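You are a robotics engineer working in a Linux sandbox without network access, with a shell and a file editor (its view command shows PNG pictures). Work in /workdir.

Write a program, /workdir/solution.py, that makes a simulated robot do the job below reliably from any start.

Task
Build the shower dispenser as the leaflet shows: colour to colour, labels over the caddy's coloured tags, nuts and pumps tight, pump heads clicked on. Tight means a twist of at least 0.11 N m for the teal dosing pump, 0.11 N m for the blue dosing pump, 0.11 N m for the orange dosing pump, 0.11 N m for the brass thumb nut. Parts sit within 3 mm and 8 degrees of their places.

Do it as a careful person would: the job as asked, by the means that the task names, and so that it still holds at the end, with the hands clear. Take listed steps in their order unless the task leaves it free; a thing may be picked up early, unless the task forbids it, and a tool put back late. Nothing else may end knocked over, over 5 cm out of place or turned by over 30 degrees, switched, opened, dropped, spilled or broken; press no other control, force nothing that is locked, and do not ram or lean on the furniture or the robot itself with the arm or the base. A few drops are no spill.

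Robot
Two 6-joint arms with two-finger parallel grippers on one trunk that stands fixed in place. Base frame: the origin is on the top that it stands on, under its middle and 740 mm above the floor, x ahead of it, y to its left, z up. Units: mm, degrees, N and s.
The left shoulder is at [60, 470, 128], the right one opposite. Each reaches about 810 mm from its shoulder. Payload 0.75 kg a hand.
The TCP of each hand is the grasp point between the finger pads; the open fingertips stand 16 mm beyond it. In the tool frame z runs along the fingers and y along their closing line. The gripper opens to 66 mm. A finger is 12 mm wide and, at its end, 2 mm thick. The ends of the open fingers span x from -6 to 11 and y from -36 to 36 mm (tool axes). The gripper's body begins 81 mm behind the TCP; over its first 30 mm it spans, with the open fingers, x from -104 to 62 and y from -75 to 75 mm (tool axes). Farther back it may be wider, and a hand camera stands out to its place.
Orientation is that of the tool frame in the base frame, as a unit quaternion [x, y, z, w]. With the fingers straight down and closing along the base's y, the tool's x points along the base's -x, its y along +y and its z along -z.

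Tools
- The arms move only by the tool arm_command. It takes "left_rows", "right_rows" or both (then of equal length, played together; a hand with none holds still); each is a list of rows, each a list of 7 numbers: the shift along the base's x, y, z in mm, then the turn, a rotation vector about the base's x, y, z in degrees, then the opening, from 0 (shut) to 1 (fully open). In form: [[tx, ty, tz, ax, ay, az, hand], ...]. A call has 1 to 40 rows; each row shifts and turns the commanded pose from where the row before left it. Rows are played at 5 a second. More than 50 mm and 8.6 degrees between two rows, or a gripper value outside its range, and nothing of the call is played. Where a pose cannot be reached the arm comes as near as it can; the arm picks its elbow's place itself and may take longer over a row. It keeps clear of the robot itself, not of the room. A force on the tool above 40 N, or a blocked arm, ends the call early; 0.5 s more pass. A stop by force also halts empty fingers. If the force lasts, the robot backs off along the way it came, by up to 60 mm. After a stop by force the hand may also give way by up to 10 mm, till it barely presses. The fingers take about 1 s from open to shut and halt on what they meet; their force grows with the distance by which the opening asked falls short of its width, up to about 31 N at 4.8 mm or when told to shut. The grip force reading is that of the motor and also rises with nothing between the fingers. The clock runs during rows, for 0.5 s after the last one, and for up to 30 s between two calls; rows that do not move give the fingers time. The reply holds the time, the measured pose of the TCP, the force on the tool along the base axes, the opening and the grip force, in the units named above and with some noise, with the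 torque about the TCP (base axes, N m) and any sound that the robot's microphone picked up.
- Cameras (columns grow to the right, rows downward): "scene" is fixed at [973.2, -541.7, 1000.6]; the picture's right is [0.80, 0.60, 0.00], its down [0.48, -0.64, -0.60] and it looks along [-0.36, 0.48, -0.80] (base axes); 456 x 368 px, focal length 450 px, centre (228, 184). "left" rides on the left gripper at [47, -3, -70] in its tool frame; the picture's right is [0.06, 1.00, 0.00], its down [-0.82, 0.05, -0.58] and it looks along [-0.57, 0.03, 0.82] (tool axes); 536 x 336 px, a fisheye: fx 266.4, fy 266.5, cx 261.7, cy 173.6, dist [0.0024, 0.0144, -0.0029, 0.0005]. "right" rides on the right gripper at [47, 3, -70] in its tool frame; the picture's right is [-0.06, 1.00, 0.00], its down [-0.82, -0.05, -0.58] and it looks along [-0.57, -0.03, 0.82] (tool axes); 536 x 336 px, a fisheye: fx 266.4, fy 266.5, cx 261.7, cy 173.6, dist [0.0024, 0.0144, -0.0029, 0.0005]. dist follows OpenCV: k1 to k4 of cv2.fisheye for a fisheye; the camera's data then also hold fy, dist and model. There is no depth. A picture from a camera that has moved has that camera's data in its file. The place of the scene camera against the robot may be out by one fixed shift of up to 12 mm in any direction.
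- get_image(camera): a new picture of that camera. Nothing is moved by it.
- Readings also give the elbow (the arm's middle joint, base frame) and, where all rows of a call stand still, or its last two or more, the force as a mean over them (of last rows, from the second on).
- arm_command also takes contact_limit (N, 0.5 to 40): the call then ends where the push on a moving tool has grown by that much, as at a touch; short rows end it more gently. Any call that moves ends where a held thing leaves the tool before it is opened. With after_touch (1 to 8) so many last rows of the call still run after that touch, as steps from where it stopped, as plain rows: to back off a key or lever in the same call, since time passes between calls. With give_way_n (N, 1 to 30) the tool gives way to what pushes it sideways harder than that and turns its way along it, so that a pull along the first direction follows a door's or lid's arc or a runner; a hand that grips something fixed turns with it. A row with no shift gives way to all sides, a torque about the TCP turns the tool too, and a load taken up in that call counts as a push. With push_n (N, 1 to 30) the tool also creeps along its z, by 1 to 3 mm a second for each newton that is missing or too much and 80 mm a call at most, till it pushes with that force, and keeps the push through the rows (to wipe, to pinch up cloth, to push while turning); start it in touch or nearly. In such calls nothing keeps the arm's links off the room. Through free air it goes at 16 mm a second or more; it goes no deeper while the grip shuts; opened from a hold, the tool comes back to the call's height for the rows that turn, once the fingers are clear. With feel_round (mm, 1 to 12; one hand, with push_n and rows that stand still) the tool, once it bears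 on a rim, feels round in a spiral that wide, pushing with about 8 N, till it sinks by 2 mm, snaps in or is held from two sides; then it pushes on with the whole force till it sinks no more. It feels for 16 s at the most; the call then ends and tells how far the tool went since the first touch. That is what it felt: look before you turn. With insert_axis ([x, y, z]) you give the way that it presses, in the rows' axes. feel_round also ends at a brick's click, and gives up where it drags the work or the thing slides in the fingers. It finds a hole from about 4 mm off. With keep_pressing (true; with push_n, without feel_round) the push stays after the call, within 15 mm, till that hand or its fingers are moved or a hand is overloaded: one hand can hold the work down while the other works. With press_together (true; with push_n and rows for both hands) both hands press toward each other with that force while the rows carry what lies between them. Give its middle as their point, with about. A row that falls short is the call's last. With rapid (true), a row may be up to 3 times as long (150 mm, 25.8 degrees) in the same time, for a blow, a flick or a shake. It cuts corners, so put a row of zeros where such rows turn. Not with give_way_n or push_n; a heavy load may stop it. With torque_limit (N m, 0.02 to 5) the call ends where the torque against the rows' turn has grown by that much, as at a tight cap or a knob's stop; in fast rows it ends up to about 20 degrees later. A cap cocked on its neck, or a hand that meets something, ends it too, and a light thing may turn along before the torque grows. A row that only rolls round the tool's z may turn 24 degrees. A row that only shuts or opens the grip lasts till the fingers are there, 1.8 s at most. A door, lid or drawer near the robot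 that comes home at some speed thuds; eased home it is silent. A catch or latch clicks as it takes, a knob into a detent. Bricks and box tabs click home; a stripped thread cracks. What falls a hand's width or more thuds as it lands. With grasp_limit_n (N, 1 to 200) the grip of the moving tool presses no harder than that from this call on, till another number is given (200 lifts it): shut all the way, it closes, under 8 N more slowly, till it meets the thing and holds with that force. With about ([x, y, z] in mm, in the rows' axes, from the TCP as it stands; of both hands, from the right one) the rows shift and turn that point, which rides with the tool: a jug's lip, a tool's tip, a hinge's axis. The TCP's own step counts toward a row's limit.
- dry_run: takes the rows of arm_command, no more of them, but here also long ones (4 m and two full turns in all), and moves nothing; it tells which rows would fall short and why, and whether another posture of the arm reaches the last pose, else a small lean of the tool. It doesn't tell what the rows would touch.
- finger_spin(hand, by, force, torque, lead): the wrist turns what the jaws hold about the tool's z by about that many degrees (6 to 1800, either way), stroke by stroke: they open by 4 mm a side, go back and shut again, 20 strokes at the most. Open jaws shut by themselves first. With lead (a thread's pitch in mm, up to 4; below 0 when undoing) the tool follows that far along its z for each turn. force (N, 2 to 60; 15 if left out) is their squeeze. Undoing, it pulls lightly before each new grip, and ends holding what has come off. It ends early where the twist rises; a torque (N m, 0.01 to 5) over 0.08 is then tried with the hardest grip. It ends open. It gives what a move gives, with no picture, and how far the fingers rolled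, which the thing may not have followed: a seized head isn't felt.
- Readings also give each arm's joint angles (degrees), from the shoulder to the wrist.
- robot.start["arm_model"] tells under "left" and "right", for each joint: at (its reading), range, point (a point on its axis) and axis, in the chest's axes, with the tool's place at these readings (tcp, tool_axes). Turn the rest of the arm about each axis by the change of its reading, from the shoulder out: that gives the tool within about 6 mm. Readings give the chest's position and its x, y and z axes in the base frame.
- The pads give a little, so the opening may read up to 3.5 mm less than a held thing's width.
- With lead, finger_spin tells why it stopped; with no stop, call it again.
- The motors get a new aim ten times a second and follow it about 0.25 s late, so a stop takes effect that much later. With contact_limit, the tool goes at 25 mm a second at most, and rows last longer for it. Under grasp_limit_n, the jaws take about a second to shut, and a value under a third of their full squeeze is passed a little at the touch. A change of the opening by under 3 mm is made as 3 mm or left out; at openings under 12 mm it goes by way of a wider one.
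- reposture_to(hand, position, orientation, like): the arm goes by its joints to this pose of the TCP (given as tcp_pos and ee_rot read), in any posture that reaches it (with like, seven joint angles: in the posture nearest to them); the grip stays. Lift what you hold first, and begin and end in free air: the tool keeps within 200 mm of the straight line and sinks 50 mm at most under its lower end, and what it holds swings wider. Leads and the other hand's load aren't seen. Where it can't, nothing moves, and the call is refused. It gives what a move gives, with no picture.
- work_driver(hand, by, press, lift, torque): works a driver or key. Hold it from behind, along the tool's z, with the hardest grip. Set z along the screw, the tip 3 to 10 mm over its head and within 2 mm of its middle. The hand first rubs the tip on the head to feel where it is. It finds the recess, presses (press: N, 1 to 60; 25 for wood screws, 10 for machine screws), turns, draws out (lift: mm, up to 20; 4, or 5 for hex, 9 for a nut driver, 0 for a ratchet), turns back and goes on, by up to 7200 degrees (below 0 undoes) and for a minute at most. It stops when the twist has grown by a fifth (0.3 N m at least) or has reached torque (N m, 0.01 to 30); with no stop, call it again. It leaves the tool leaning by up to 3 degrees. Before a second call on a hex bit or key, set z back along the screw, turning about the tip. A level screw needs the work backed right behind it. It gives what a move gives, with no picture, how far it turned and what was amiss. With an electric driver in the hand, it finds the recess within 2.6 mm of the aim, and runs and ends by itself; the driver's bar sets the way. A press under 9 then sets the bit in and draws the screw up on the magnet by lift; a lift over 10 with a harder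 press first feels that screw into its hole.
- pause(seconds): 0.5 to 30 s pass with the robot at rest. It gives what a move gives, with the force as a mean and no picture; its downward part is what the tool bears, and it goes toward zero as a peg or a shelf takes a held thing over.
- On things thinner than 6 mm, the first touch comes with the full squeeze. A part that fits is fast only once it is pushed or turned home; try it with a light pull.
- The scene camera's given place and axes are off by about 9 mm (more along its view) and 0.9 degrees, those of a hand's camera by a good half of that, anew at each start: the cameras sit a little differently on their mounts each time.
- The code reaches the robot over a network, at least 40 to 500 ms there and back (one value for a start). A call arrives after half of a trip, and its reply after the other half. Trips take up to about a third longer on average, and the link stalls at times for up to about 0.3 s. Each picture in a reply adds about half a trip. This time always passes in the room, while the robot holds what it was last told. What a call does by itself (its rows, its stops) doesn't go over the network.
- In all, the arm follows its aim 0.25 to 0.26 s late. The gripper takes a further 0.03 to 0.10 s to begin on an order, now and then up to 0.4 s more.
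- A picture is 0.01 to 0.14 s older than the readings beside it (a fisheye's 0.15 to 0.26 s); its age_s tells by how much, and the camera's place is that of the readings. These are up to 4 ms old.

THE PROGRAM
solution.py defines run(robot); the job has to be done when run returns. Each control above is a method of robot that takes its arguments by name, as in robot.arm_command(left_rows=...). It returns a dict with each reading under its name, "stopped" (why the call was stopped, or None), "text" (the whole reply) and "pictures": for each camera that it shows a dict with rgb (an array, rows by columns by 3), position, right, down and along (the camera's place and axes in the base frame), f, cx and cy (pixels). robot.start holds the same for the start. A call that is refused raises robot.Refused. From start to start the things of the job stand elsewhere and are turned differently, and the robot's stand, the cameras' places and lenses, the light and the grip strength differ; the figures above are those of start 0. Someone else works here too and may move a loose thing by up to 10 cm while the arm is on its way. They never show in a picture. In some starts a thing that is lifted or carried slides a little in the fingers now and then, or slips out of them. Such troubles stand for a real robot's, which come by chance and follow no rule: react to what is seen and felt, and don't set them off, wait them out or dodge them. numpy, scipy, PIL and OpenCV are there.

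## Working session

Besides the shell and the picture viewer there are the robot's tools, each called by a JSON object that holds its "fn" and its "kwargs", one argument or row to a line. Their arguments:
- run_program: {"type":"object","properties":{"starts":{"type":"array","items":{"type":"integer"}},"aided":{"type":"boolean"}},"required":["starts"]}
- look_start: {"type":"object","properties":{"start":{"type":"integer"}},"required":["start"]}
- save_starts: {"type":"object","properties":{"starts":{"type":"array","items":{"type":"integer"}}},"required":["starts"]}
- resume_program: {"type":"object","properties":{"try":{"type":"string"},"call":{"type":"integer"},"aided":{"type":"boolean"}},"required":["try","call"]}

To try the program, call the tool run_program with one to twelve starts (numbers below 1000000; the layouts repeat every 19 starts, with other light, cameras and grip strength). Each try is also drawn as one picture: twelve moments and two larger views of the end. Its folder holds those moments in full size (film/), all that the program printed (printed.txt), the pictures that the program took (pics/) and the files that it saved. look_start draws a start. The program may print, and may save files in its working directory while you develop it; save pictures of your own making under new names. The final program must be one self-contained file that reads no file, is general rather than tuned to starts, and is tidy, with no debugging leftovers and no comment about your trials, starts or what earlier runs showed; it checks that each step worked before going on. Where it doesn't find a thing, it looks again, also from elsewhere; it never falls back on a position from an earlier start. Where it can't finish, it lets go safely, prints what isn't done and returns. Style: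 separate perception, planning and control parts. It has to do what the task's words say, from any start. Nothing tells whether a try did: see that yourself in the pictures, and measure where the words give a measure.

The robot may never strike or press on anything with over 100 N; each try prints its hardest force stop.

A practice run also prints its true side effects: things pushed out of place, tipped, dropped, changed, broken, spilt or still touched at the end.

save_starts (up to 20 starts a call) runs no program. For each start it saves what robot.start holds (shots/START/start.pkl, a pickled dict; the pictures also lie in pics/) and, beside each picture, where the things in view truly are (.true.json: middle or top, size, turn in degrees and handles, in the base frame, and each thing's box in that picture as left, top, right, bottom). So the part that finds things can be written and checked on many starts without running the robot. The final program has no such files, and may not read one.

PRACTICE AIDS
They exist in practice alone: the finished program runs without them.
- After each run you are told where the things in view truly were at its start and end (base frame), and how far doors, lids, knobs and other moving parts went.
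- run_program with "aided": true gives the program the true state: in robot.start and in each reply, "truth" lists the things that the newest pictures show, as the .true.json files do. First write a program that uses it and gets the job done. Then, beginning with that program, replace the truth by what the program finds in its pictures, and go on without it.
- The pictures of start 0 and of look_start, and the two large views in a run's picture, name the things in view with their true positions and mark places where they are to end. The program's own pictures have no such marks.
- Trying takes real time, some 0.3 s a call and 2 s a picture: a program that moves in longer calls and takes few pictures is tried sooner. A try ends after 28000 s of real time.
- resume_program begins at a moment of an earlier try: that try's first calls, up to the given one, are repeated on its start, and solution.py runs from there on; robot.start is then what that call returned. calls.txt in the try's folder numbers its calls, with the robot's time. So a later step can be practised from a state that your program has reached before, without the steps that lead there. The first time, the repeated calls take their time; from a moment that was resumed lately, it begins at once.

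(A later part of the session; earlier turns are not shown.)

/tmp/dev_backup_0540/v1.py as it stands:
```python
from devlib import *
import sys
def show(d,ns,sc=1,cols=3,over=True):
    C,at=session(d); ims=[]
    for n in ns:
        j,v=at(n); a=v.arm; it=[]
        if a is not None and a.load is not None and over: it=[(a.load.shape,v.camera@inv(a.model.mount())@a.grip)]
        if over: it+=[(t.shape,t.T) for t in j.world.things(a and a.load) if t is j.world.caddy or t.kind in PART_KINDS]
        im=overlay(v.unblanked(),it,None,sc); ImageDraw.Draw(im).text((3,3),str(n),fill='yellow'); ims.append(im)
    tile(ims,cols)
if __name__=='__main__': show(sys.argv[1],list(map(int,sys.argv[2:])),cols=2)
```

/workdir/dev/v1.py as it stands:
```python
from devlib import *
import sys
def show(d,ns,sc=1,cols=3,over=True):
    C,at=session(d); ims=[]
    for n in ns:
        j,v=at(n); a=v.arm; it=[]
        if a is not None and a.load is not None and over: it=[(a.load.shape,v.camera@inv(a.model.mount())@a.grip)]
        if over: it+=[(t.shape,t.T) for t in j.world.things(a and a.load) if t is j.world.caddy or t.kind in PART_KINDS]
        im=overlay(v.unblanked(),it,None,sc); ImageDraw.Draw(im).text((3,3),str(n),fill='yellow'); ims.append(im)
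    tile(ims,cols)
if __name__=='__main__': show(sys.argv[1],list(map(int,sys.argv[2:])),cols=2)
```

{"fn": "run_program", "kwargs": {
  "starts": [40,24,33,37,35,30,27,23],
  "aided": true
}}

```text
start 40: the program ran to its end; ended at 1905 s after 849 calls; force stops 1, the hardest at 40 N; side effects: caddy head0 is still touched; picture: runs/029_start40/film.png
truly, at the start (base frame, mm): dispenser caddy middle [490.0, -34.0, 64.0], turned 84.0 degrees; teal pump bottle middle [591.0, -297.0, 65.0], turned 84.0 degrees; blue pump bottle middle [502.0, -294.0, 65.0], turned 101.0 degrees; orange pump bottle middle [428.0, -280.0, 65.0], turned 84.0 degrees; locking bar middle [509.0, -409.0, 19.0], turned 174.0 degrees; teal dosing pump middle [641.0, 376.0, 16.0], turned 66.0 degrees; teal pump head middle [505.0, 252.0, 13.0], turned 85.0 degrees; blue dosing pump middle [496.0, 158.0, 15.0], turned -89.0 degrees; blue pump head middle [510.0, 317.0, 13.0], turned 85.0 degrees; orange dosing pump middle [376.0, 305.0, 19.0], turned -168.0 degrees; orange pump head middle [480.0, 415.0, 13.0], turned 165.0 degrees; brass thumb nut middle [576.0, 272.0, 12.0], turned 85.0 degrees; brass thumb nut middle [583.0, 351.0, 12.0], turned 85.0 degrees; dispenser leaflet middle [218.0, 31.0, 133.0], turned 96.0 degrees; pump parts tray middle [505.0, 318.0, 49.0], turned 85.0 degrees; pump bottle tray middle [516.0, -340.0, 8.0], turned 84.0 degrees
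truly, at the end (base frame, mm): dispenser caddy middle [428.0, 158.0, 64.0], turned 113.0 degrees; teal pump bottle middle [454.0, 97.0, 70.0], turned 113.0 degrees; blue pump bottle middle [428.0, 158.0, 70.0], turned 113.0 degrees; orange pump bottle middle [402.0, 219.0, 70.0], turned 113.0 degrees; locking bar middle [428.0, 158.0, 113.0], turned 113.0 degrees; teal dosing pump middle [454.0, 97.0, 93.0], turned 83.0 degrees; teal pump head middle [346.0, 470.0, 316.0], turned 136.0 degrees; blue dosing pump middle [428.0, 158.0, 93.0], turned -70.0 degrees; blue pump head middle [524.0, 386.0, 13.0], turned 74.0 degrees; orange dosing pump middle [402.0, 219.0, 93.0], turned 82.0 degrees; orange pump head middle [512.0, 488.0, 13.0], turned 155.0 degrees; brass thumb nut middle [382.0, 267.0, 124.0], turned -172.0 degrees; brass thumb nut middle [474.0, 49.0, 124.0], turned -66.0 degrees; pump parts tray middle [521.0, 392.0, 49.0], turned 74.0 degrees; pump bottle tray middle [516.0, -340.0, 8.0], turned 84.0 degrees
Setback: the caddy does not show past the hand.
Setback: the left arm was stopped (stopped in row 6 (left hand): the force on the tool passed its limit at 40 N (the readings are from after the stop); the commanded pose is now the measured one).
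Setback: there is no place to set the teal pump head down.
Setback: there is no place to set the teal pump head down.
Setback: there is no place to set the teal pump head down.
Setback: there is no place to set the teal pump head down.
Setback: there is no place to set the teal pump head down.
Setback: there is no place to set the teal pump head down.
Setback: there is no place to set the teal pump head down.
Setback: there is no place to set the teal pump head down.
Setback: there is no place to set the teal pump head down.
Setback: there is no place to set the teal pump head down.
Setback: there is no place to set the teal pump head down.
Setback: there is no place to set the teal pump head down.
Setback: there is no place to set the teal pump head down.
Setback: there is no place to set the teal pump head down.

    ~~~~~~^^^^^^^^^^^^
  File "solution.py", line 2610, in work_on
    self.empty_hands(thing)
    ~~~~~~~~~~~~~~~~^^^^^^^
  File "solution.py", line 2616, in empty_hands
    self.put_down(arm)
    ~~~~~~~~~~~~~^^^^^
  File "solution.py", line 2257, in put_down
    raise Setback(f"there is no place to set the {part.name} down")
<run_path>.Setback: there is no place to set the teal pump head down

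Setback: there is no place to set the teal pump head down.
Not done: teal pump head, blue pump head, orange pump head.

start 24: the program ran to its end; ended at 1705 s after 790 calls; force stops 0; side effects: caddy head0 is still touched; picture: runs/029_start24/film.png
truly, at the start (base frame, mm): dispenser caddy middle [489.0, -8.0, 64.0], turned 99.0 degrees; teal pump bottle middle [600.0, -311.0, 65.0], turned 93.0 degrees; blue pump bottle middle [503.0, -314.0, 65.0], turned -174.0 degrees; orange pump bottle middle [437.0, -319.0, 65.0], turned 93.0 degrees; locking bar middle [537.0, -434.0, 19.0], turned -177.0 degrees; teal dosing pump middle [560.0, 438.0, 19.0], turned 79.0 degrees; teal pump head middle [484.0, 258.0, 13.0], turned 75.0 degrees; blue dosing pump middle [370.0, 410.0, 19.0], turned -162.0 degrees; blue pump head middle [455.0, 337.0, 13.0], turned -48.0 degrees; orange dosing pump middle [584.0, 215.0, 20.0], turned 151.0 degrees; orange pump head middle [498.0, 418.0, 13.0], turned 166.0 degrees; brass thumb nut middle [558.0, 264.0, 12.0], turned 75.0 degrees; brass thumb nut middle [579.0, 342.0, 12.0], turned 75.0 degrees; dispenser leaflet middle [204.0, 15.0, 133.0], turned 89.0 degrees; pump parts tray middle [496.0, 323.0, 49.0], turned 75.0 degrees; pump bottle tray middle [533.0, -364.0, 8.0], turned 93.0 degrees
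truly, at the end (base frame, mm): dispenser caddy middle [355.0, 31.0, 64.0], turned 86.0 degrees; teal pump bottle middle [350.0, -35.0, 70.0], turned 86.0 degrees; blue pump bottle middle [355.0, 31.0, 70.0], turned 85.0 degrees; orange pump bottle middle [360.0, 97.0, 70.0], turned 85.0 degrees; locking bar middle [354.0, 32.0, 113.0], turned -94.0 degrees; teal dosing pump middle [350.0, -35.0, 93.0], turned 57.0 degrees; teal pump head middle [356.0, 476.0, 330.0], turned 120.0 degrees; blue dosing pump middle [355.0, 31.0, 93.0], turned 55.0 degrees; blue pump head middle [455.0, 337.0, 13.0], turned -48.0 degrees; orange dosing pump middle [360.0, 97.0, 93.0], turned 43.0 degrees; orange pump head middle [498.0, 418.0, 13.0], turned 166.0 degrees; brass thumb nut middle [363.0, 148.0, 124.0], turned 139.0 degrees; brass thumb nut middle [347.0, -87.0, 124.0], turned 38.0 degrees; pump parts tray middle [496.0, 323.0, 49.0], turned 75.0 degrees; pump bottle tray middle [533.0, -364.0, 8.0], turned 93.0 degrees
Setback: the left arm cannot reach along that line.
Setback: there is no place to set the teal pump head down.
Setback: there is no place to set the teal pump head down.
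Setback: there is no place to set the teal pump head down.
Setback: there is no place to set the teal pump head down.
Setback: there is no place to set the teal pump head down.
Setback: there is no place to set the teal pump head down.
Setback: there is no place to set the teal pump head down.
Setback: there is no place to set the teal pump head down.
Setback: there is no place to set the teal pump head down.
Setback: there is no place to set the teal pump head down.
Setback: there is no place to set the teal pump head down.
Setback: there is no place to set the teal pump head down.
Setback: there is no place to set the teal pump head down.
Setback: there is no place to set the teal pump head down.

    ~~~~~~^^^^^^^^^^^^
  File "solution.py", line 2610, in work_on
    self.empty_hands(thing)
    ~~~~~~~~~~~~~~~~^^^^^^^
  File "solution.py", line 2616, in empty_hands
    self.put_down(arm)
    ~~~~~~~~~~~~~^^^^^
  File "solution.py", line 2257, in put_down
    raise Setback(f"there is no place to set the {part.name} down")
<run_path>.Setback: there is no place to set the teal pump head down

Setback: there is no place to set the teal pump head down.
Not done: teal pump head, blue pump head, orange pump head.

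start 33: the program ran to its end; ended at 682 s after 339 calls; force stops 0; side effects: none; picture: runs/029_start33/film.png
truly, at the start (base frame, mm): dispenser caddy middle [457.0, -40.0, 64.0], turned 89.0 degrees; teal pump bottle middle [591.0, -278.0, 65.0], turned 98.0 degrees; blue pump bottle middle [510.0, -290.0, 65.0], turned 98.0 degrees; orange pump bottle middle [429.0, -301.0, 65.0], turned 98.0 degrees; locking bar middle [538.0, -407.0, 19.0], turned -172.0 degrees; teal dosing pump middle [421.0, 134.0, 15.0], turned 172.0 degrees; teal pump head middle [514.0, 245.0, 13.0], turned 88.0 degrees; blue dosing pump middle [340.0, 228.0, 19.0], turned 178.0 degrees; blue pump head middle [516.0, 311.0, 13.0], turned 88.0 degrees; orange dosing pump middle [339.0, 141.0, 15.0], turned -38.0 degrees; orange pump head middle [518.0, 377.0, 13.0], turned 88.0 degrees; brass thumb nut middle [585.0, 269.0, 12.0], turned 88.0 degrees; brass thumb nut middle [587.0, 349.0, 12.0], turned 88.0 degrees; dispenser leaflet middle [173.0, 0.0, 133.0], turned 88.0 degrees; pump parts tray middle [511.0, 311.0, 49.0], turned 88.0 degrees; pump bottle tray middle [529.0, -338.0, 8.0], turned 98.0 degrees
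truly, at the end (base frame, mm): dispenser caddy middle [342.0, 32.0, 64.0], turned 89.0 degrees; teal pump bottle middle [341.0, -34.0, 70.0], turned 89.0 degrees; blue pump bottle middle [342.0, 32.0, 70.0], turned 89.0 degrees; orange pump bottle middle [343.0, 98.0, 70.0], turned 90.0 degrees; locking bar middle [347.0, -491.0, 3.0], turned -90.0 degrees; teal dosing pump middle [558.0, 103.0, 15.0], turned 180.0 degrees; teal pump head middle [514.0, 245.0, 13.0], turned 88.0 degrees; blue dosing pump middle [340.0, 228.0, 19.0], turned 178.0 degrees; blue pump head middle [516.0, 311.0, 13.0], turned 88.0 degrees; orange dosing pump middle [299.0, 328.0, 15.0], turned -177.0 degrees; orange pump head middle [518.0, 377.0, 13.0], turned 88.0 degrees; brass thumb nut middle [585.0, 269.0, 12.0], turned 88.0 degrees; brass thumb nut middle [587.0, 349.0, 12.0], turned 88.0 degrees; pump parts tray middle [511.0, 311.0, 49.0], turned 88.0 degrees; pump bottle tray middle [529.0, -338.0, 8.0], turned 98.0 degrees
Setback: the teal pump did not stay where it was put.
Setback: the locking bar does not go on.
Setback: there is no way to take the locking bar to its place.
Setback: there is no way to take the locking bar to its place.
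Setback: there is no way to take the locking bar to its place.
Setback: there is no way to take the locking bar to its place.
le "solution.py", line 2397, in put_on
    arm, local = self.bring(part, (x, 0, mount.loose), mount.rise)
                 ~~~~~~~~~~^^^^^^^^^^^^^^^^^^^^^^^^^^^^^^^^^^^^^^^
  File "solution.py", line 2314, in bring
    raise Setback(f"there is no way to take the {part.name} to its place", None if self.holder(part) else part)
<run_path>.Setback: there is no way to take the locking bar to its place

Not done: locking bar, teal pump, blue pump, orange pump, teal pump head, blue pump head, orange pump head, first nut, second nut.

start 37: the program ran to its end; ended at 1589 s after 819 calls; force stops 0; side effects: none; picture: runs/029_start37/film.png
truly, at the start (base frame, mm): dispenser caddy middle [467.0, -14.0, 64.0], turned 98.0 degrees; teal pump bottle middle [577.0, -258.0, 65.0], turned 96.0 degrees; blue pump bottle middle [512.0, -311.0, 65.0], turned -25.0 degrees; orange pump bottle middle [414.0, -275.0, 65.0], turned 96.0 degrees; locking bar middle [520.0, -384.0, 19.0], turned -174.0 degrees; teal dosing pump middle [354.0, 324.0, 15.0], turned 5.0 degrees; teal pump head middle [538.0, 248.0, 13.0], turned 89.0 degrees; blue dosing pump middle [663.0, 285.0, 19.0], turned 58.0 degrees; blue pump head middle [490.0, 294.0, 13.0], turned 172.0 degrees; orange dosing pump middle [433.0, 133.0, 15.0], turned 93.0 degrees; orange pump head middle [540.0, 380.0, 13.0], turned 89.0 degrees; brass thumb nut middle [608.0, 272.0, 12.0], turned 89.0 degrees; brass thumb nut middle [610.0, 352.0, 12.0], turned 89.0 degrees; dispenser leaflet middle [182.0, -23.0, 133.0], turned 90.0 degrees; pump parts tray middle [534.0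, 314.0, 49.0], turned 89.0 degrees; pump bottle tray middle [513.0, -315.0, 8.0], turned 96.0 degrees
truly, at the end (base frame, mm): dispenser caddy middle [329.0, 37.0, 64.0], turned 89.0 degrees; teal pump bottle middle [328.0, -29.0, 70.0], turned 89.0 degrees; blue pump bottle middle [329.0, 37.0, 70.0], turned 89.0 degrees; orange pump bottle middle [330.0, 103.0, 70.0], turned 89.0 degrees; locking bar middle [330.0, 37.0, 113.0], turned -91.0 degrees; teal dosing pump middle [328.0, -29.0, 93.0], turned 118.0 degrees; teal pump head middle [338.0, -30.0, 156.0], turned 89.0 degrees; blue dosing pump middle [329.0, 37.0, 93.0], turned 57.0 degrees; blue pump head middle [339.0, 37.0, 156.0], turned 92.0 degrees; orange dosing pump middle [330.0, 103.0, 93.0], turned -43.0 degrees; orange pump head middle [340.0, 103.0, 156.0], turned 91.0 degrees; brass thumb nut middle [328.0, -81.0, 124.0], turned 33.0 degrees; brass thumb nut middle [330.0, 155.0, 124.0], turned 178.0 degrees; pump parts tray middle [534.0, 314.0, 49.0], turned 89.0 degrees; pump bottle tray middle [513.0, -315.0, 8.0], turned 96.0 degrees
Setback: the left arm was stopped (stopped in row 6 (left hand): the held thing left the tool; the commanded pose is now the measured one).
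Setback: the teal pump is not where it was.
The dispenser is built.

start 35: the program ran to its end; ended at 951 s after 456 calls; force stops 0; side effects: none; picture: runs/029_start35/film.png
truly, at the start (base frame, mm): dispenser caddy middle [459.0, -40.0, 64.0], turned 102.0 degrees; teal pump bottle middle [584.0, -308.0, 65.0], turned 83.0 degrees; blue pump bottle middle [502.0, -299.0, 65.0], turned 83.0 degrees; orange pump bottle middle [421.0, -289.0, 65.0], turned 83.0 degrees; locking bar middle [500.0, -420.0, 19.0], turned 173.0 degrees; teal dosing pump middle [601.0, 461.0, 15.0], turned 9.0 degrees; teal pump head middle [502.0, 264.0, 13.0], turned 94.0 degrees; blue dosing pump middle [435.0, 174.0, 15.0], turned -90.0 degrees; blue pump head middle [497.0, 330.0, 13.0], turned 94.0 degrees; orange dosing pump middle [578.0, 216.0, 15.0], turned -41.0 degrees; orange pump head middle [444.0, 420.0, 13.0], turned 142.0 degrees; brass thumb nut middle [570.0, 296.0, 12.0], turned 94.0 degrees; brass thumb nut middle [564.0, 375.0, 12.0], turned 94.0 degrees; dispenser leaflet middle [184.0, 52.0, 133.0], turned 88.0 degrees; pump parts tray middle [492.0, 330.0, 49.0], turned 94.0 degrees; pump bottle tray middle [508.0, -350.0, 8.0], turned 83.0 degrees
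truly, at the end (base frame, mm): dispenser caddy middle [333.0, 71.0, 73.0], turned 69.0 degrees; teal pump bottle middle [308.0, 9.0, 74.0], turned 68.0 degrees; blue pump bottle middle [332.0, 70.0, 79.0], turned 69.0 degrees; orange pump bottle middle [356.0, 131.0, 84.0], turned 69.0 degrees; locking bar middle [332.0, 68.0, 121.0], turned 69.0 degrees; teal dosing pump middle [601.0, 462.0, 15.0], turned 56.0 degrees; teal pump head middle [501.0, 265.0, 13.0], turned 95.0 degrees; blue dosing pump middle [556.0, 64.0, 15.0], turned 30.0 degrees; blue pump head middle [496.0, 331.0, 13.0], turned 95.0 degrees; orange dosing pump middle [578.0, 216.0, 15.0], turned -41.0 degrees; orange pump head middle [336.0, 199.0, 9.0], turned -84.0 degrees; brass thumb nut middle [290.0, -43.0, 124.0], turned 135.0 degrees; brass thumb nut middle [562.0, 376.0, 12.0], turned 95.0 degrees; pump parts tray middle [490.0, 331.0, 49.0], turned 95.0 degrees; pump bottle tray middle [508.0, -350.0, 8.0], turned 83.0 degrees
Setback: the second nut is not on the caddy.
Setback: the left arm was stopped (stopped in row 22 (left hand): the held thing left the tool; the commanded pose is now the measured one).
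Setback: something is in the way of the fingers at the second nut.
Setback: something is in the way of the fingers at the second nut.
Setback: something is in the way of the fingers at the second nut.
^^^^^^^^^^^^^^^^^^^^^^^^^^^^^^^
  File "solution.py", line 2193, in grasp
    arm, grip = hold.arm, self.close_on(part, hold, least)
                          ~~~~~~~~~~~~~^^^^^^^^^^^^^^^^^^^
  File "solution.py", line 2178, in close_on
    raise Setback(f"something is in the way of the fingers at the {part.name}", part)
<run_path>.Setback: something is in the way of the fingers at the second nut

Not done: teal pump, blue pump, orange pump, teal pump head, blue pump head, orange pump head, second nut.

start 30: the program ran to its end; ended at 629 s after 309 calls; force stops 0; side effects: none; picture: runs/029_start30/film.png
truly, at the start (base frame, mm): dispenser caddy middle [462.0, -5.0, 64.0], turned 78.0 degrees; teal pump bottle middle [576.0, -303.0, 65.0], turned 90.0 degrees; blue pump bottle middle [494.0, -303.0, 65.0], turned 90.0 degrees; orange pump bottle middle [412.0, -303.0, 65.0], turned 90.0 degrees; locking bar middle [505.0, -423.0, 19.0], turned 180.0 degrees; teal dosing pump middle [403.0, 255.0, 19.0], turned -22.0 degrees; teal pump head middle [515.0, 254.0, 13.0], turned 90.0 degrees; blue dosing pump middle [653.0, 148.0, 15.0], turned 145.0 degrees; blue pump head middle [478.0, 314.0, 13.0], turned -173.0 degrees; orange dosing pump middle [587.0, 417.0, 19.0], turned 52.0 degrees; orange pump head middle [508.0, 402.0, 13.0], turned 39.0 degrees; brass thumb nut middle [585.0, 280.0, 12.0], turned 90.0 degrees; brass thumb nut middle [585.0, 360.0, 12.0], turned 90.0 degrees; pump parts tray middle [510.0, 320.0, 49.0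], turned 90.0 degrees; dispenser leaflet middle [182.0, 7.0, 133.0], turned 94.0 degrees; pump bottle tray middle [505.0, -353.0, 8.0], turned 90.0 degrees
truly, at the end (base frame, mm): dispenser caddy middle [348.0, 35.0, 64.0], turned 89.0 degrees; teal pump bottle middle [348.0, -31.0, 70.0], turned 89.0 degrees; blue pump bottle middle [348.0, 35.0, 70.0], turned 90.0 degrees; orange pump bottle middle [348.0, 101.0, 70.0], turned 89.0 degrees; locking bar middle [292.0, -488.0, 3.0], turned -90.0 degrees; teal dosing pump middle [403.0, 255.0, 19.0], turned -22.0 degrees; teal pump head middle [515.0, 254.0, 13.0], turned 90.0 degrees; blue dosing pump middle [653.0, 148.0, 15.0], turned 145.0 degrees; blue pump head middle [478.0, 314.0, 13.0], turned -173.0 degrees; orange dosing pump middle [587.0, 417.0, 19.0], turned 52.0 degrees; orange pump head middle [508.0, 402.0, 13.0], turned 39.0 degrees; brass thumb nut middle [585.0, 280.0, 12.0], turned 90.0 degrees; brass thumb nut middle [585.0, 360.0, 12.0], turned 90.0 degrees; pump parts tray middle [510.0, 320.0, 49.0], turned 90.0 degrees; pump bottle tray middle [505.0, -353.0, 8.0], turned 90.0 degrees
Setback: the locking bar does not go on.
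Setback: there is no way to take the locking bar to its place.
Setback: there is no way to take the locking bar to its place.
Setback: there is no way to take the locking bar to its place.
Setback: there is no way to take the locking bar to its place.
le "solution.py", line 2397, in put_on
    arm, local = self.bring(part, (x, 0, mount.loose), mount.rise)
                 ~~~~~~~~~~^^^^^^^^^^^^^^^^^^^^^^^^^^^^^^^^^^^^^^^
  File "solution.py", line 2314, in bring
    raise Setback(f"there is no way to take the {part.name} to its place", None if self.holder(part) else part)
<run_path>.Setback: there is no way to take the locking bar to its place

Not done: locking bar, teal pump, blue pump, orange pump, teal pump head, blue pump head, orange pump head, first nut, second nut.

start 27: the program ran to its end; ended at 1280 s after 693 calls; force stops 0; side effects: none; picture: runs/029_start27/film.png
truly, at the start (base frame, mm): dispenser caddy middle [449.0, -5.0, 64.0], turned 77.0 degrees; teal pump bottle middle [612.0, -295.0, 65.0], turned 82.0 degrees; blue pump bottle middle [531.0, -284.0, 65.0], turned 82.0 degrees; orange pump bottle middle [450.0, -272.0, 65.0], turned 82.0 degrees; locking bar middle [526.0, -404.0, 19.0], turned 172.0 degrees; teal dosing pump middle [684.0, 80.0, 15.0], turned 77.0 degrees; teal pump head middle [530.0, 260.0, 13.0], turned 92.0 degrees; blue dosing pump middle [653.0, 395.0, 19.0], turned -25.0 degrees; blue pump head middle [474.0, 358.0, 13.0], turned -18.0 degrees; orange dosing pump middle [538.0, 449.0, 15.0], turned 44.0 degrees; orange pump head middle [525.0, 392.0, 13.0], turned 92.0 degrees; brass thumb nut middle [598.0, 288.0, 12.0], turned 92.0 degrees; brass thumb nut middle [596.0, 368.0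, 12.0], turned 92.0 degrees; pump parts tray middle [522.0, 326.0, 49.0], turned 92.0 degrees; dispenser leaflet middle [191.0, -53.0, 133.0], turned 97.0 degrees; pump bottle tray middle [536.0, -335.0, 8.0], turned 82.0 degrees
truly, at the end (base frame, mm): dispenser caddy middle [343.0, 51.0, 64.0], turned 89.0 degrees; teal pump bottle middle [342.0, -15.0, 70.0], turned 88.0 degrees; blue pump bottle middle [343.0, 51.0, 70.0], turned 88.0 degrees; orange pump bottle middle [344.0, 117.0, 70.0], turned 88.0 degrees; locking bar middle [344.0, 52.0, 113.0], turned 89.0 degrees; teal dosing pump middle [342.0, -15.0, 93.0], turned -132.0 degrees; teal pump head middle [352.0, -15.0, 156.0], turned 88.0 degrees; blue dosing pump middle [343.0, 51.0, 93.0], turned 41.0 degrees; blue pump head middle [353.0, 51.0, 156.0], turned 89.0 degrees; orange dosing pump middle [344.0, 117.0, 93.0], turned 116.0 degrees; orange pump head middle [355.0, 117.0, 156.0], turned 90.0 degrees; brass thumb nut middle [341.0, -67.0, 124.0], turned 36.0 degrees; brass thumb nut middle [345.0, 169.0, 124.0], turned 139.0 degrees; pump parts tray middle [525.0, 321.0, 49.0], turned 91.0 degrees; pump bottle tray middle [536.0, -335.0, 8.0], turned 82.0 degrees
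Setback: the teal pump is not where it was.
The dispenser is built.

start 23: the program ran to its end; ended at 2006 s after 972 calls; force stops 0; side effects: none; picture: runs/029_start23/film.png
truly, at the start (base frame, mm): dispenser caddy middle [485.0, 0.0, 64.0], turned 90.0 degrees; teal pump bottle middle [580.0, -270.0, 65.0], turned 90.0 degrees; blue pump bottle middle [498.0, -301.0, 65.0], turned 169.0 degrees; orange pump bottle middle [416.0, -270.0, 65.0], turned 90.0 degrees; locking bar middle [510.0, -390.0, 19.0], turned 180.0 degrees; teal dosing pump middle [692.0, 209.0, 13.0], turned 57.0 degrees; teal pump head middle [515.0, 254.0, 13.0], turned 90.0 degrees; blue dosing pump middle [641.0, 310.0, 19.0], turned 133.0 degrees; blue pump head middle [463.0, 353.0, 13.0], turned -12.0 degrees; orange dosing pump middle [553.0, 196.0, 15.0], turned -134.0 degrees; orange pump head middle [515.0, 386.0, 13.0], turned 90.0 degrees; brass thumb nut middle [585.0, 280.0, 12.0], turned 90.0 degrees; brass thumb nut middle [585.0, 360.0, 12.0], turned 90.0 degrees; dispenser leaflet middle [180.0, 0.0, 133.0], turned 90.0 degrees; pump parts tray middle [510.0, 320.0, 49.0], turned 90.0 degrees; pump bottle tray middle [510.0, -320.0, 8.0], turned 90.0 degrees
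truly, at the end (base frame, mm): dispenser caddy middle [328.0, 45.0, 64.0], turned 87.0 degrees; teal pump bottle middle [325.0, -20.0, 70.0], turned 86.0 degrees; blue pump bottle middle [328.0, 45.0, 70.0], turned 86.0 degrees; orange pump bottle middle [332.0, 111.0, 70.0], turned 86.0 degrees; locking bar middle [328.0, 46.0, 113.0], turned 87.0 degrees; teal dosing pump middle [325.0, -20.0, 93.0], turned -135.0 degrees; teal pump head middle [335.0, -21.0, 156.0], turned 85.0 degrees; blue dosing pump middle [328.0, 45.0, 93.0], turned 174.0 degrees; blue pump head middle [339.0, 45.0, 156.0], turned 87.0 degrees; orange dosing pump middle [332.0, 111.0, 93.0], turned 89.0 degrees; orange pump head middle [342.0, 111.0, 156.0], turned 86.0 degrees; brass thumb nut middle [322.0, -72.0, 124.0], turned -39.0 degrees; brass thumb nut middle [335.0, 163.0, 124.0], turned 137.0 degrees; pump parts tray middle [514.0, 319.0, 49.0], turned 90.0 degrees; pump bottle tray middle [510.0, -320.0, 8.0], turned 90.0 degrees
Setback: the teal pump does not go on.
Setback: the teal pump does not go on.
Setback: the teal pump did not stay where it was put.
Setback: the blue pump is not where it was.
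The dispenser is built.
```

```bash
cd /workdir/runs; ls -la --time-style=full-iso 029_start*/log.txt | awk '{print $7,$9}' | cut -c1-8,19-; cat > /workdir/dev/lg <<'EOF'
#!/bin/bash
# lg RUN from to
awk -v a=$2 -v b=$3 '/^#/{n=substr($1,2)+0} n>=a&&n<=b' /workdir/runs/$1/log.txt | grep -v " stroke " | cut -c1-${4:-210}
EOF
chmod +x /workdir/dev/lg; grep -n "CHECKPOINT" 029_start33/log.txt | tail -1;  /workdir/dev/lg 029_start33 205 312
```

```text
08:11:50 029_start23/log.txt
07:59:00 029_start24/log.txt
07:44:40 029_start27/log.txt
07:24:33 029_start30/log.txt
07:25:59 029_start33/log.txt
07:30:48 029_start35/log.txt
07:53:42 029_start37/log.txt
08:02:51 029_start40/log.txt
69:#193 CHECKPOINT orange bottle t 429.00 cpu 70
#208 lookout [40.0 0.0 0.0] True [-1.5 -1.5 -1.0 -0.2 0.1 0.3] 0.38
#212 settled 1 [-0.4 -0.2 -3.0 0.0 0.3 0.2] || true [ -0.   1. 132.] yaw -179 tilt 0 caddy [341.0, 30.0] 89.0
#214 load True [-0.2 0.0 -0.0 0.3 -6.4 -0.3] (0.53 0.31) 43.00
#215 below? [-0.5 26.8] 14.50 [-0.6 1.3 -2.3 -0.2] 6.20 || true [ -0.   2. 124.] yaw -179 tilt 7 caddy [341.0, 30.0] 89.0
#218 below? [-4.5 28.5] 4 [1.6 2.3 0.9 0.1] 17.70 || true [  0.  -0. 123.] yaw -180 tilt 7 caddy [341.0, 30.0] 89.0
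#221 load True [0.3 -0.1 -1.1 1.4 5.2 0.2] (0.43 0.36 0.56) 43.20
#222 below? [-1.1 11.7] 4 [0.4 0.8 1.1 0.5] 9.60 || true [  0.  -0. 116.] yaw -180 tilt 4 caddy [341.0, 30.0] 89.0
#227 lookout [-52.0 -30.0 0.0] True [0.3 0.9 0.4 -0.0 0.1 -0.3] 0.38
#231 settled 0 [0.3 0.0 -0.3 0.1 -0.1 0.0] || true [  1.   0. 136.] yaw -180 tilt 1 caddy [341.0, 30.0] 89.0
#234 below? [17.3 23.0] 14.50 [2.3 1.3 3.1 1.3] 12.30 || true [  2.  -2. 132.] yaw -180 tilt 1 caddy [341.0, 30.0] 89.0
#238 below? [13.5 25.6] 14.50 [2.0 6.4 2.1 6.2] 9.10 || true [  7.   -1.9 131. ] yaw -179 tilt 0 caddy [341.0, 30.0] 89.0
#241 load True [-0.2 0.0 -0.4 -0.9 2.9 0.1] (0.53 0.38) 43.20
#243 lookout [-40.0 0.0 0.0] True [0.3 -0.7 -0.1 0.2 -0.1 -0.1] 0.39
#246 settled 0 [0.1 0.6 0.7 0.2 -0.5 -0.2] || true [ -1.   1. 137.] yaw -180 tilt 1 caddy [341.0, 30.0] 89.0
#249 below? [6.9 7.7] 14.50 [-0.7 -0.5 -0.8 -0.5] 2.30 || true [ -1.   1. 118.] yaw -180 tilt 1 caddy [341.0, 30.0] 89.0
#252 below? [3.7 9.2] 4 [1.3 1.6 0.8 1.5] 12.10 || true [  1.  -1. 117.] yaw -180 tilt 2 caddy [341.0, 30.0] 89.0
#256 below? [1.2 11.1] 4 [2.8 3.2 2.2 3.0] 8.00 || true [  0.  -1. 117.] yaw -180 tilt 2 caddy [342.0, 32.0] 89.0
#261 lookout [40.0 0.0 0.0] True [0.6 3.4 -0.9 -0.0 0.2 -1.4] 0.29
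#264 settled 0 [0.3 0.4 1.1 0.0 0.1 -0.1] || true [  1.  -1. 136.] yaw 179 tilt 0 caddy [342.0, 32.0] 89.0
#267 below? [18.2 21.6] 14.50 [1.9 1.4 1.5 1.4] 9.10 || true [  3.   -0.9 130. ] yaw 179 tilt 1 caddy [342.0, 32.0] 89.0
#271 below? [15.2 23.9] 14.50 [0.4 6.8 -2.3 6.7] 10.60 || true [  8.    1.1 130. ] yaw -180 tilt 1 caddy [342.0, 32.0] 89.0
#273 SETBACK the locking bar does not go on
#283 plan locking bar 1 1015.03 11.88 (right 44.50 [0.4 0.0 -0.9]) (right 44.50 [350.0 -495.0])
#287 set down [-0.6 -0.9 -1.5 -0.3 0.3 0.0]
#290 lies [-1.3 -0.9 -11.4 -0.0 0.0 0.3] 0.58
#290 plan locking bar 0 inf inf None None
#290 SETBACK there is no way to take the locking bar to its place
#299 relocate locking bar False 0.62 [348.8 -495.7 0.2] [0.0 -0.0 1.0] || true [347.0, -491.0, 3.0] yaw -90.0 tilt 0
#299 plan locking bar 0 inf inf None None
#299 SETBACK there is no way to take the locking bar to its place
#308 relocate locking bar False 0.62 [348.7 -495.5 0.1] [0.0 0.0 1.0] || true [347.0, -491.0, 3.0] yaw -90.0 tilt 0
#308 plan locking bar 0 inf inf None None
#308 SETBACK there is no way to take the locking bar to its place
```

```bash
cd /workdir/runs; grep -n "CHECKPOINT" 029_start30/log.txt | tail -1;  /workdir/dev/lg 029_start30 165 285
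```

```text
55:#158 CHECKPOINT orange bottle t 365.00 cpu 53
#166 plan locking bar 1 8.47 inf (right 44.50 [0.3 -0.0 -0.9]) None
#170 lookout [-40.0 0.0 0.0] True [-0.1 -1.2 -0.5 0.1 0.2 0.0] 0.39
#175 settled 2 [-0.1 -0.1 -2.7 -0.1 0.2 0.2] || true [ -1.   0. 133.] yaw -180 tilt 0 caddy [346.0, 31.0] 90.0
#177 load True [-1.1 -0.1 0.4 -0.4 7.2 0.3] (0.48 0.30 0.48) 43.00
#178 below? [25.8 -1.0] 14.50 [1.5 3.4 0.9 1.9] 6.60 || true [  1.  -1. 123.] yaw -180 tilt 6 caddy [346.0, 31.0] 90.0
#181 below? [24.6 0.1] 4 [2.1 3.3 0.7 2.0] 16.50 || true [  1.  -2. 123.] yaw -180 tilt 6 caddy [346.0, 31.0] 90.0
#185 below? [22.7 1.7] 4 [3.2 6.3 1.5 5.4] 11.30 || true [  1.  -1. 123.] yaw -180 tilt 7 caddy [347.0, 34.0] 90.0
#190 lookout [-52.0 -30.0 0.0] True [1.2 3.8 0.1 -0.1 0.2 -0.2] 0.43
#198 settled 5 [-0.2 0.3 -1.7 0.5 0.5 -0.2] || true [  1.  -1. 134.] yaw -179 tilt 1 caddy [347.0, 34.0] 89.0
#201 below? [6.4 7.3] 14.50 [-1.0 -1.0 -1.2 -1.0] 2.10 || true [ -1.  -0. 118.] yaw -179 tilt 1 caddy [347.0, 34.0] 89.0
#204 below? [2.8 7.1] 4 [-0.6 0.5 0.5 0.4] 10.50 || true [  1.  -1. 116.] yaw -180 tilt 1 caddy [347.0, 34.0] 90.0
#208 below? [0.5 7.7] 4 [-0.1 1.2 0.2 1.1] 8.20 || true [  0.   0. 115.] yaw -179 tilt 1 caddy [348.0, 35.0] 89.0
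#213 lookout [40.0 0.0 0.0] True [-0.2 1.0 -0.6 -0.2 -0.2 -1.8] 0.31
#217 settled 1 [-0.3 0.2 0.9 -0.4 -0.1 -0.1] || true [ -0.   2. 136.] yaw 179 tilt 2 caddy [348.0, 35.0] 89.0
#220 below? [18.6 23.1] 14.50 [-0.0 3.1 -2.0 3.1] 9.90 || true [  4.    2.1 131. ] yaw 179 tilt 1 caddy [348.0, 35.0] 89.0
#224 below? [15.9 26.2] 14.50 [-0.2 7.0 -3.8 6.9] 10.20 || true [  7.9   3.1 131. ] yaw -180 tilt 2 caddy [348.0, 35.0] 89.0
#229 load True [5.6 1.0 -1.0 0.7 -0.9 1.3] (0.41 0.37 0.52) 43.00
#229 lookout [40.0 0.0 0.0] True [0.1 -0.2 0.3 -0.1 0.1 1.8] 0.29
#233 settled 1 [-0.6 0.0 -0.9 -0.3 0.1 -0.0] || true [  6.   -0.9 137. ] yaw -178 tilt 4 caddy [348.0, 35.0] 89.0
#235 load True [-5.7 -1.0 0.6 -0.5 0.4 -1.6] (0.55 0.34) 43.00
#236 below? [19.9 21.3] 14.50 [4.0 8.6 -2.0 8.6] 9.80 || true [  9.    0.2 131. ] yaw -178 tilt 0 caddy [348.0, 35.0] 89.0
#240 below? [17.2 23.8] 14.50 [1.0 13.4 -7.0 13.3] 9.10 || true [ 13.9   4.2 131. ] yaw -177 tilt 0 caddy [348.0, 35.0] 89.0
#242 SETBACK the locking bar does not go on
#252 plan locking bar 1 1011.45 13.68 (right 44.50 [0.5 0.0 -0.9]) (right 44.50 [300.0 -495.0])
#256 set down [-0.8 1.1 -2.9 -0.0 0.0 -0.2]
#260 lies [-1.7 1.1 -11.3 -0.3 -0.2 -0.3] 0.55
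#260 plan locking bar 0 inf inf None None
#260 SETBACK there is no way to take the locking bar to its place
#269 relocate locking bar False 0.66 [298.2 -493.7 1.0] [0.0 -0.0 1.0] || true [292.0, -488.0, 3.0] yaw -90.0 tilt 0
#269 plan locking bar 0 inf inf None None
#269 SETBACK there is no way to take the locking bar to its place
#278 relocate locking bar False 0.66 [298.4 -493.8 1.2] [0.0 -0.0 1.0] || true [292.0, -488.0, 3.0] yaw -90.0 tilt 0
#278 plan locking bar 0 inf inf None None
#278 SETBACK there is no way to take the locking bar to its place
```

```bash
cd /workdir/dev; cat > v2.py <<'EOF'
from v1 import *
show(sys.argv[1],list(map(int,sys.argv[4:])),sc=float(sys.argv[2]),cols=2,over=sys.argv[3]=='1')
EOF
python v2.py 029_start33 1.5 0 208 214 233 266 227 261
```

```text
(no output)
```

View /tmp/s.png

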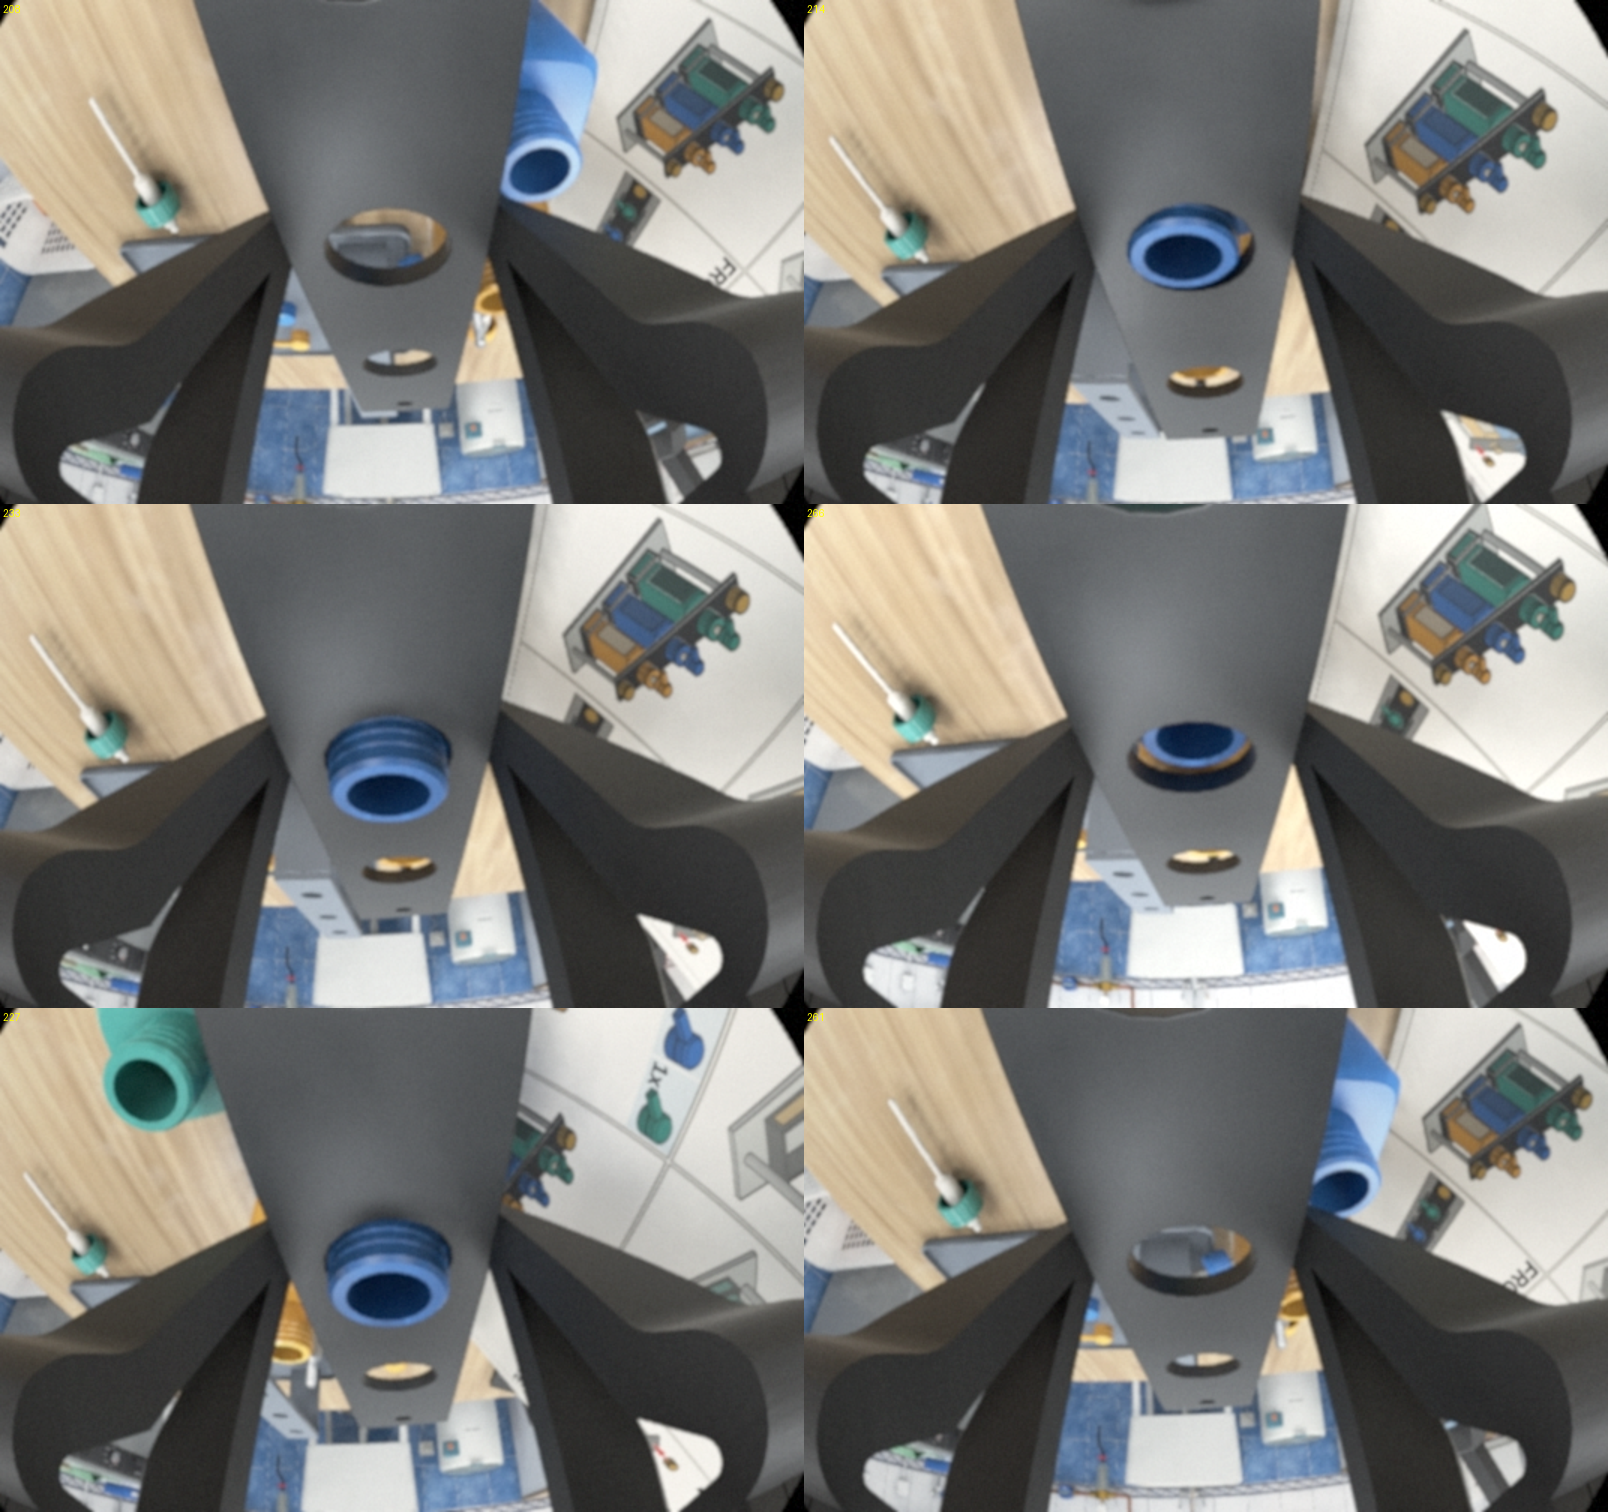

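```bash
cd /workdir/runs; for s in 40 24 37 35 27 23; do echo == $s; a=$(grep "CHECKPOINT .* bottle" 029_start$s/log.txt | tail -1 | awk '{print substr($1,2)}'); b=$(grep "CHECKPOINT locking" 029_start$s/log.txt | tail -1 | awk '{print substr($1,2)}'); ../dev/lg 029_start$s $((a+6)) $b 150 | sed 's/caddy \[.*//' | grep -v -E "arrived|gripped|CHECK"; done
```

```text
== 40
#205 plan locking bar 1 10.51 inf (right 44.50 [0.3 0.0 -0.9]) None
#209 lookout [-40.0 0.0 0.0] True [0.8 -0.8 -1.2 0.1 0.4 0.1] 0.31
#217 settled 4 [-0.4 0.2 -5.0 0.3 -0.1 -0.2] || true [  1.  -1. 131.] yaw 0 tilt 0 
#220 below? [4.7 4.0] 14.50 [-1.4 -1.6 -2.2 -1.6] 0.60 || true [ -1.   1. 116.] yaw 0 tilt 0 
#223 below? [3.2 4.9] 4 [0.3 0.4 -0.2 0.4] 10.60 || true [  1.  -1. 115.] yaw 0 tilt 0 
#227 below? [1.8 5.9] 4 [1.2 0.8 0.4 0.7] 9.20 || true [  0.  -1. 115.] yaw 0 tilt 0 
#232 inspect locking bar 1 True [1.2 -0.3 107.9] 0.03 0.54 || true [  0.   0. 110.] yaw 0 tilt 0 
#238 measured locking bar [0.0 -1.1 108.5 0.1 -0.1 -0.1] 0.40
#238 plan first nut 116 8.35 inf (left 25.60 [0.1 0.5 -0.9]) None
== 24
#179 plan locking bar 1 4.56 inf (right 44.50 [0.3 -0.0 -0.9]) None
#183 lookout [-40.0 0.0 0.0] True [0.3 -0.7 0.4 -0.2 0.4 -0.0] 0.37
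#187 settled 1 [-0.5 -0.2 -4.5 0.1 -0.1 0.1] || true [  0.   0. 131.] yaw -180 tilt 0 
#190 below? [11.8 13.6] 14.50 [-0.3 0.9 0.1 0.9] 1.60 || true [  1.  -1. 124.] yaw -180 tilt 0 
#193 below? [0.3 3.5] 4 [-0.3 0.8 -0.3 0.8] 10.20 || true [  1.  -1. 113.] yaw -180 tilt 1 
#198 inspect locking bar 1 True [0.4 1.7 108.9] -0.35 0.41 || true [  1.   1. 110.] yaw -180 tilt 0 
#204 measured locking bar [1.0 -0.2 108.6 0.3 -0.1 -0.1] 0.42
#204 plan first nut 112 12.41 inf (left 25.60 [0.4 -0.4 -0.9]) None
== 37
#178 plan locking bar 1 2.92 inf (right 44.70 [0.4 -0.0 -0.9]) None
#182 lookout [40.0 0.0 0.0] True [-0.6 -1.5 0.1 -0.2 0.2 -0.8] 0.32
#188 settled 2 [0.0 -0.5 0.6 0.1 -0.3 0.1] || true [ -2.   0. 137.] yaw -180 tilt 0 
#191 below? [17.1 21.8] 14.50 [-0.7 0.7 -0.4 0.7] 9.60 || true [  0.   1. 131.] yaw -180 tilt 1 
#194 load True [-0.2 0.0 -0.6 0.9 7.4 -0.1] (0.52 0.29) 43.20
#195 below? [25.3 0.5] 14.50 [-3.3 1.2 -1.5 -0.3] 4.30 || true [  1.   3. 124.] yaw 179 tilt 6 
#198 below? [21.3 1.9] 4 [-2.5 2.0 -0.2 1.0] 14.40 || true [  1.   2. 123.] yaw 179 tilt 7 
#202 below? [16.2 -2.2] 4 [-2.5 1.7 -0.1 0.8] 7.20 || true [  0.   2. 119.] yaw 179 tilt 5 
#207 lookout [-52.0 -30.0 0.0] True [0.4 2.2 -1.3 0.4 0.2 0.4] 0.39
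#213 settled 3 [-0.3 0.5 -3.9 0.1 0.1 -0.4] || true [  1.   0. 131.] yaw -180 tilt 0 
#216 below? [18.2 23.9] 14.50 [0.2 3.1 2.5 3.0] 12.90 || true [  4.  -2. 131.] yaw 179 tilt 0 
#220 below? [15.1 25.8] 14.50 [3.3 5.2 7.9 4.9] 10.00 || true [  6.  -6. 131.] yaw 179 tilt 0 
#223 SLID (0.34 0.34 0.53)
#223 load True [-0.4 0.0 -0.4 -0.4 2.7 0.2] (0.34 0.34 0.53) 43.20
#225 lookout [52.0 -30.0 0.0] True [-1.0 -0.1 0.2 -0.2 -0.3 0.1] 0.36
#229 settled 1 [-0.0 0.0 -1.5 0.1 0.2 0.2] || true [  0.   2. 134.] yaw -180 tilt 0 
#231 load True [-3.4 -0.3 2.3 -0.6 5.8 0.7] (0.53 0.18) 43.20
#232 below? [21.8 -1.4] 14.50 [-0.3 3.9 0.0 2.7] 3.00 || true [  0.   1. 121.] yaw -180 tilt 5 
#235 below? [13.6 -7.6] 4 [0.8 4.5 1.5 3.5] 11.40 || true [  1.   0. 114.] yaw -180 tilt 2 
#240 inspect locking bar 1 True [0.4 -0.9 108.9] -0.01 0.48 || true [  1.  -1. 110.] yaw -180 tilt 0 
#246 measured locking bar [0.3 -0.9 108.1 0.2 -0.2 -0.1] 0.53
#246 plan first nut 26 8.60 inf (left 25.60 [0.4 -0.4 -0.9]) None
== 35
#199 plan locking bar 1 5.27 inf (right 44.50 [0.3 0.0 -0.9]) None
#201 load True [-0.9 -0.0 2.8 0.3 0.5 0.0] (0.69 0.62) 43.00
#203 lookout [-34.6 20.0 0.0] True [-0.9 -0.9 -1.6 0.3 0.2 0.4] 0.29
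#209 settled 3 [-0.7 -0.2 -0.5 0.4 0.1 0.2] || true [ -1.   1. 138.] yaw 0 tilt 1 
#212 below? [11.9 15.4] 14.50 [1.0 0.9 1.6 0.9] 2.60 || true [  0.  -1. 127.] yaw 0 tilt 1 
#215 below? [-2.7 2.9] 4 [1.2 2.3 0.1 2.2] 6.50 || true [  1.   0. 114.] yaw 0 tilt 2 
#220 inspect locking bar 1 True [0.6 1.1 108.1] 0.32 0.60 || true [  0.   1. 110.] yaw 0 tilt 0 
#226 measured locking bar [0.1 0.0 108.3 -0.2 -0.1 -0.1] 0.45
#226 plan first nut 98 8.37 inf (left 25.60 [-0.3 -0.4 -0.9]) None
== 27
#172 plan locking bar 1 6.32 inf (right 44.30 [0.3 -0.0 -0.9]) None
#176 lookout [-40.0 0.0 25.0] True [-0.5 -1.3 -0.6 0.1 0.2 0.1] 0.38
#183 settled 3 [-0.2 -0.5 -7.7 -0.1 0.2 0.3] || true [ -1.   0. 128.] yaw 0 tilt 1 
#186 below? [10.7 10.1] 14.50 [0.8 -0.6 -1.7 -0.6] 1.80 || true [ -1.   0. 121.] yaw 1 tilt 1 
#189 below? [2.0 5.0] 4 [1.0 0.4 -1.1 0.3] 6.50 || true [  0.   0. 114.] yaw 0 tilt 1 
#194 inspect locking bar 1 True [0.9 -0.3 107.9] -0.22 0.60 || true [  0.   0. 110.] yaw 0 tilt 0 
#200 measured locking bar [0.8 -1.1 108.7 0.5 0.1 -0.3] 0.45
#200 plan first nut 73 8.85 inf (left 25.60 [0.4 -0.4 -0.9]) None
== 23
#177 plan locking bar 1 5.96 inf (right 44.50 [-0.3 -0.0 -0.9]) None
#181 lookout [-34.6 -20.0 0.0] True [0.1 -1.2 -0.4 0.4 0.4 -0.5] 0.40
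#185 settled 1 [0.2 0.6 -2.5 0.3 -0.2 0.0] || true [  1.  -1. 133.] yaw 0 tilt 1 
#188 below? [7.9 6.7] 14.50 [-1.3 -0.3 -0.1 -0.3] 2.00 || true [ -0.  -1. 119.] yaw 0 tilt 0 
#191 below? [3.4 2.2] 4 [-0.3 0.9 0.4 0.9] 9.80 || true [  1.  -1. 114.] yaw 0 tilt 0 
#196 inspect locking bar 1 True [1.4 1.7 108.2] 0.24 0.58 || true [  1.  -0. 110.] yaw 0 tilt 0 
#202 measured locking bar [0.5 -0.3 108.8 0.5 -0.1 -0.0] 0.41
#202 plan first nut 1 inf 36.70 None (left 25.60 [600.0 495.0])
```

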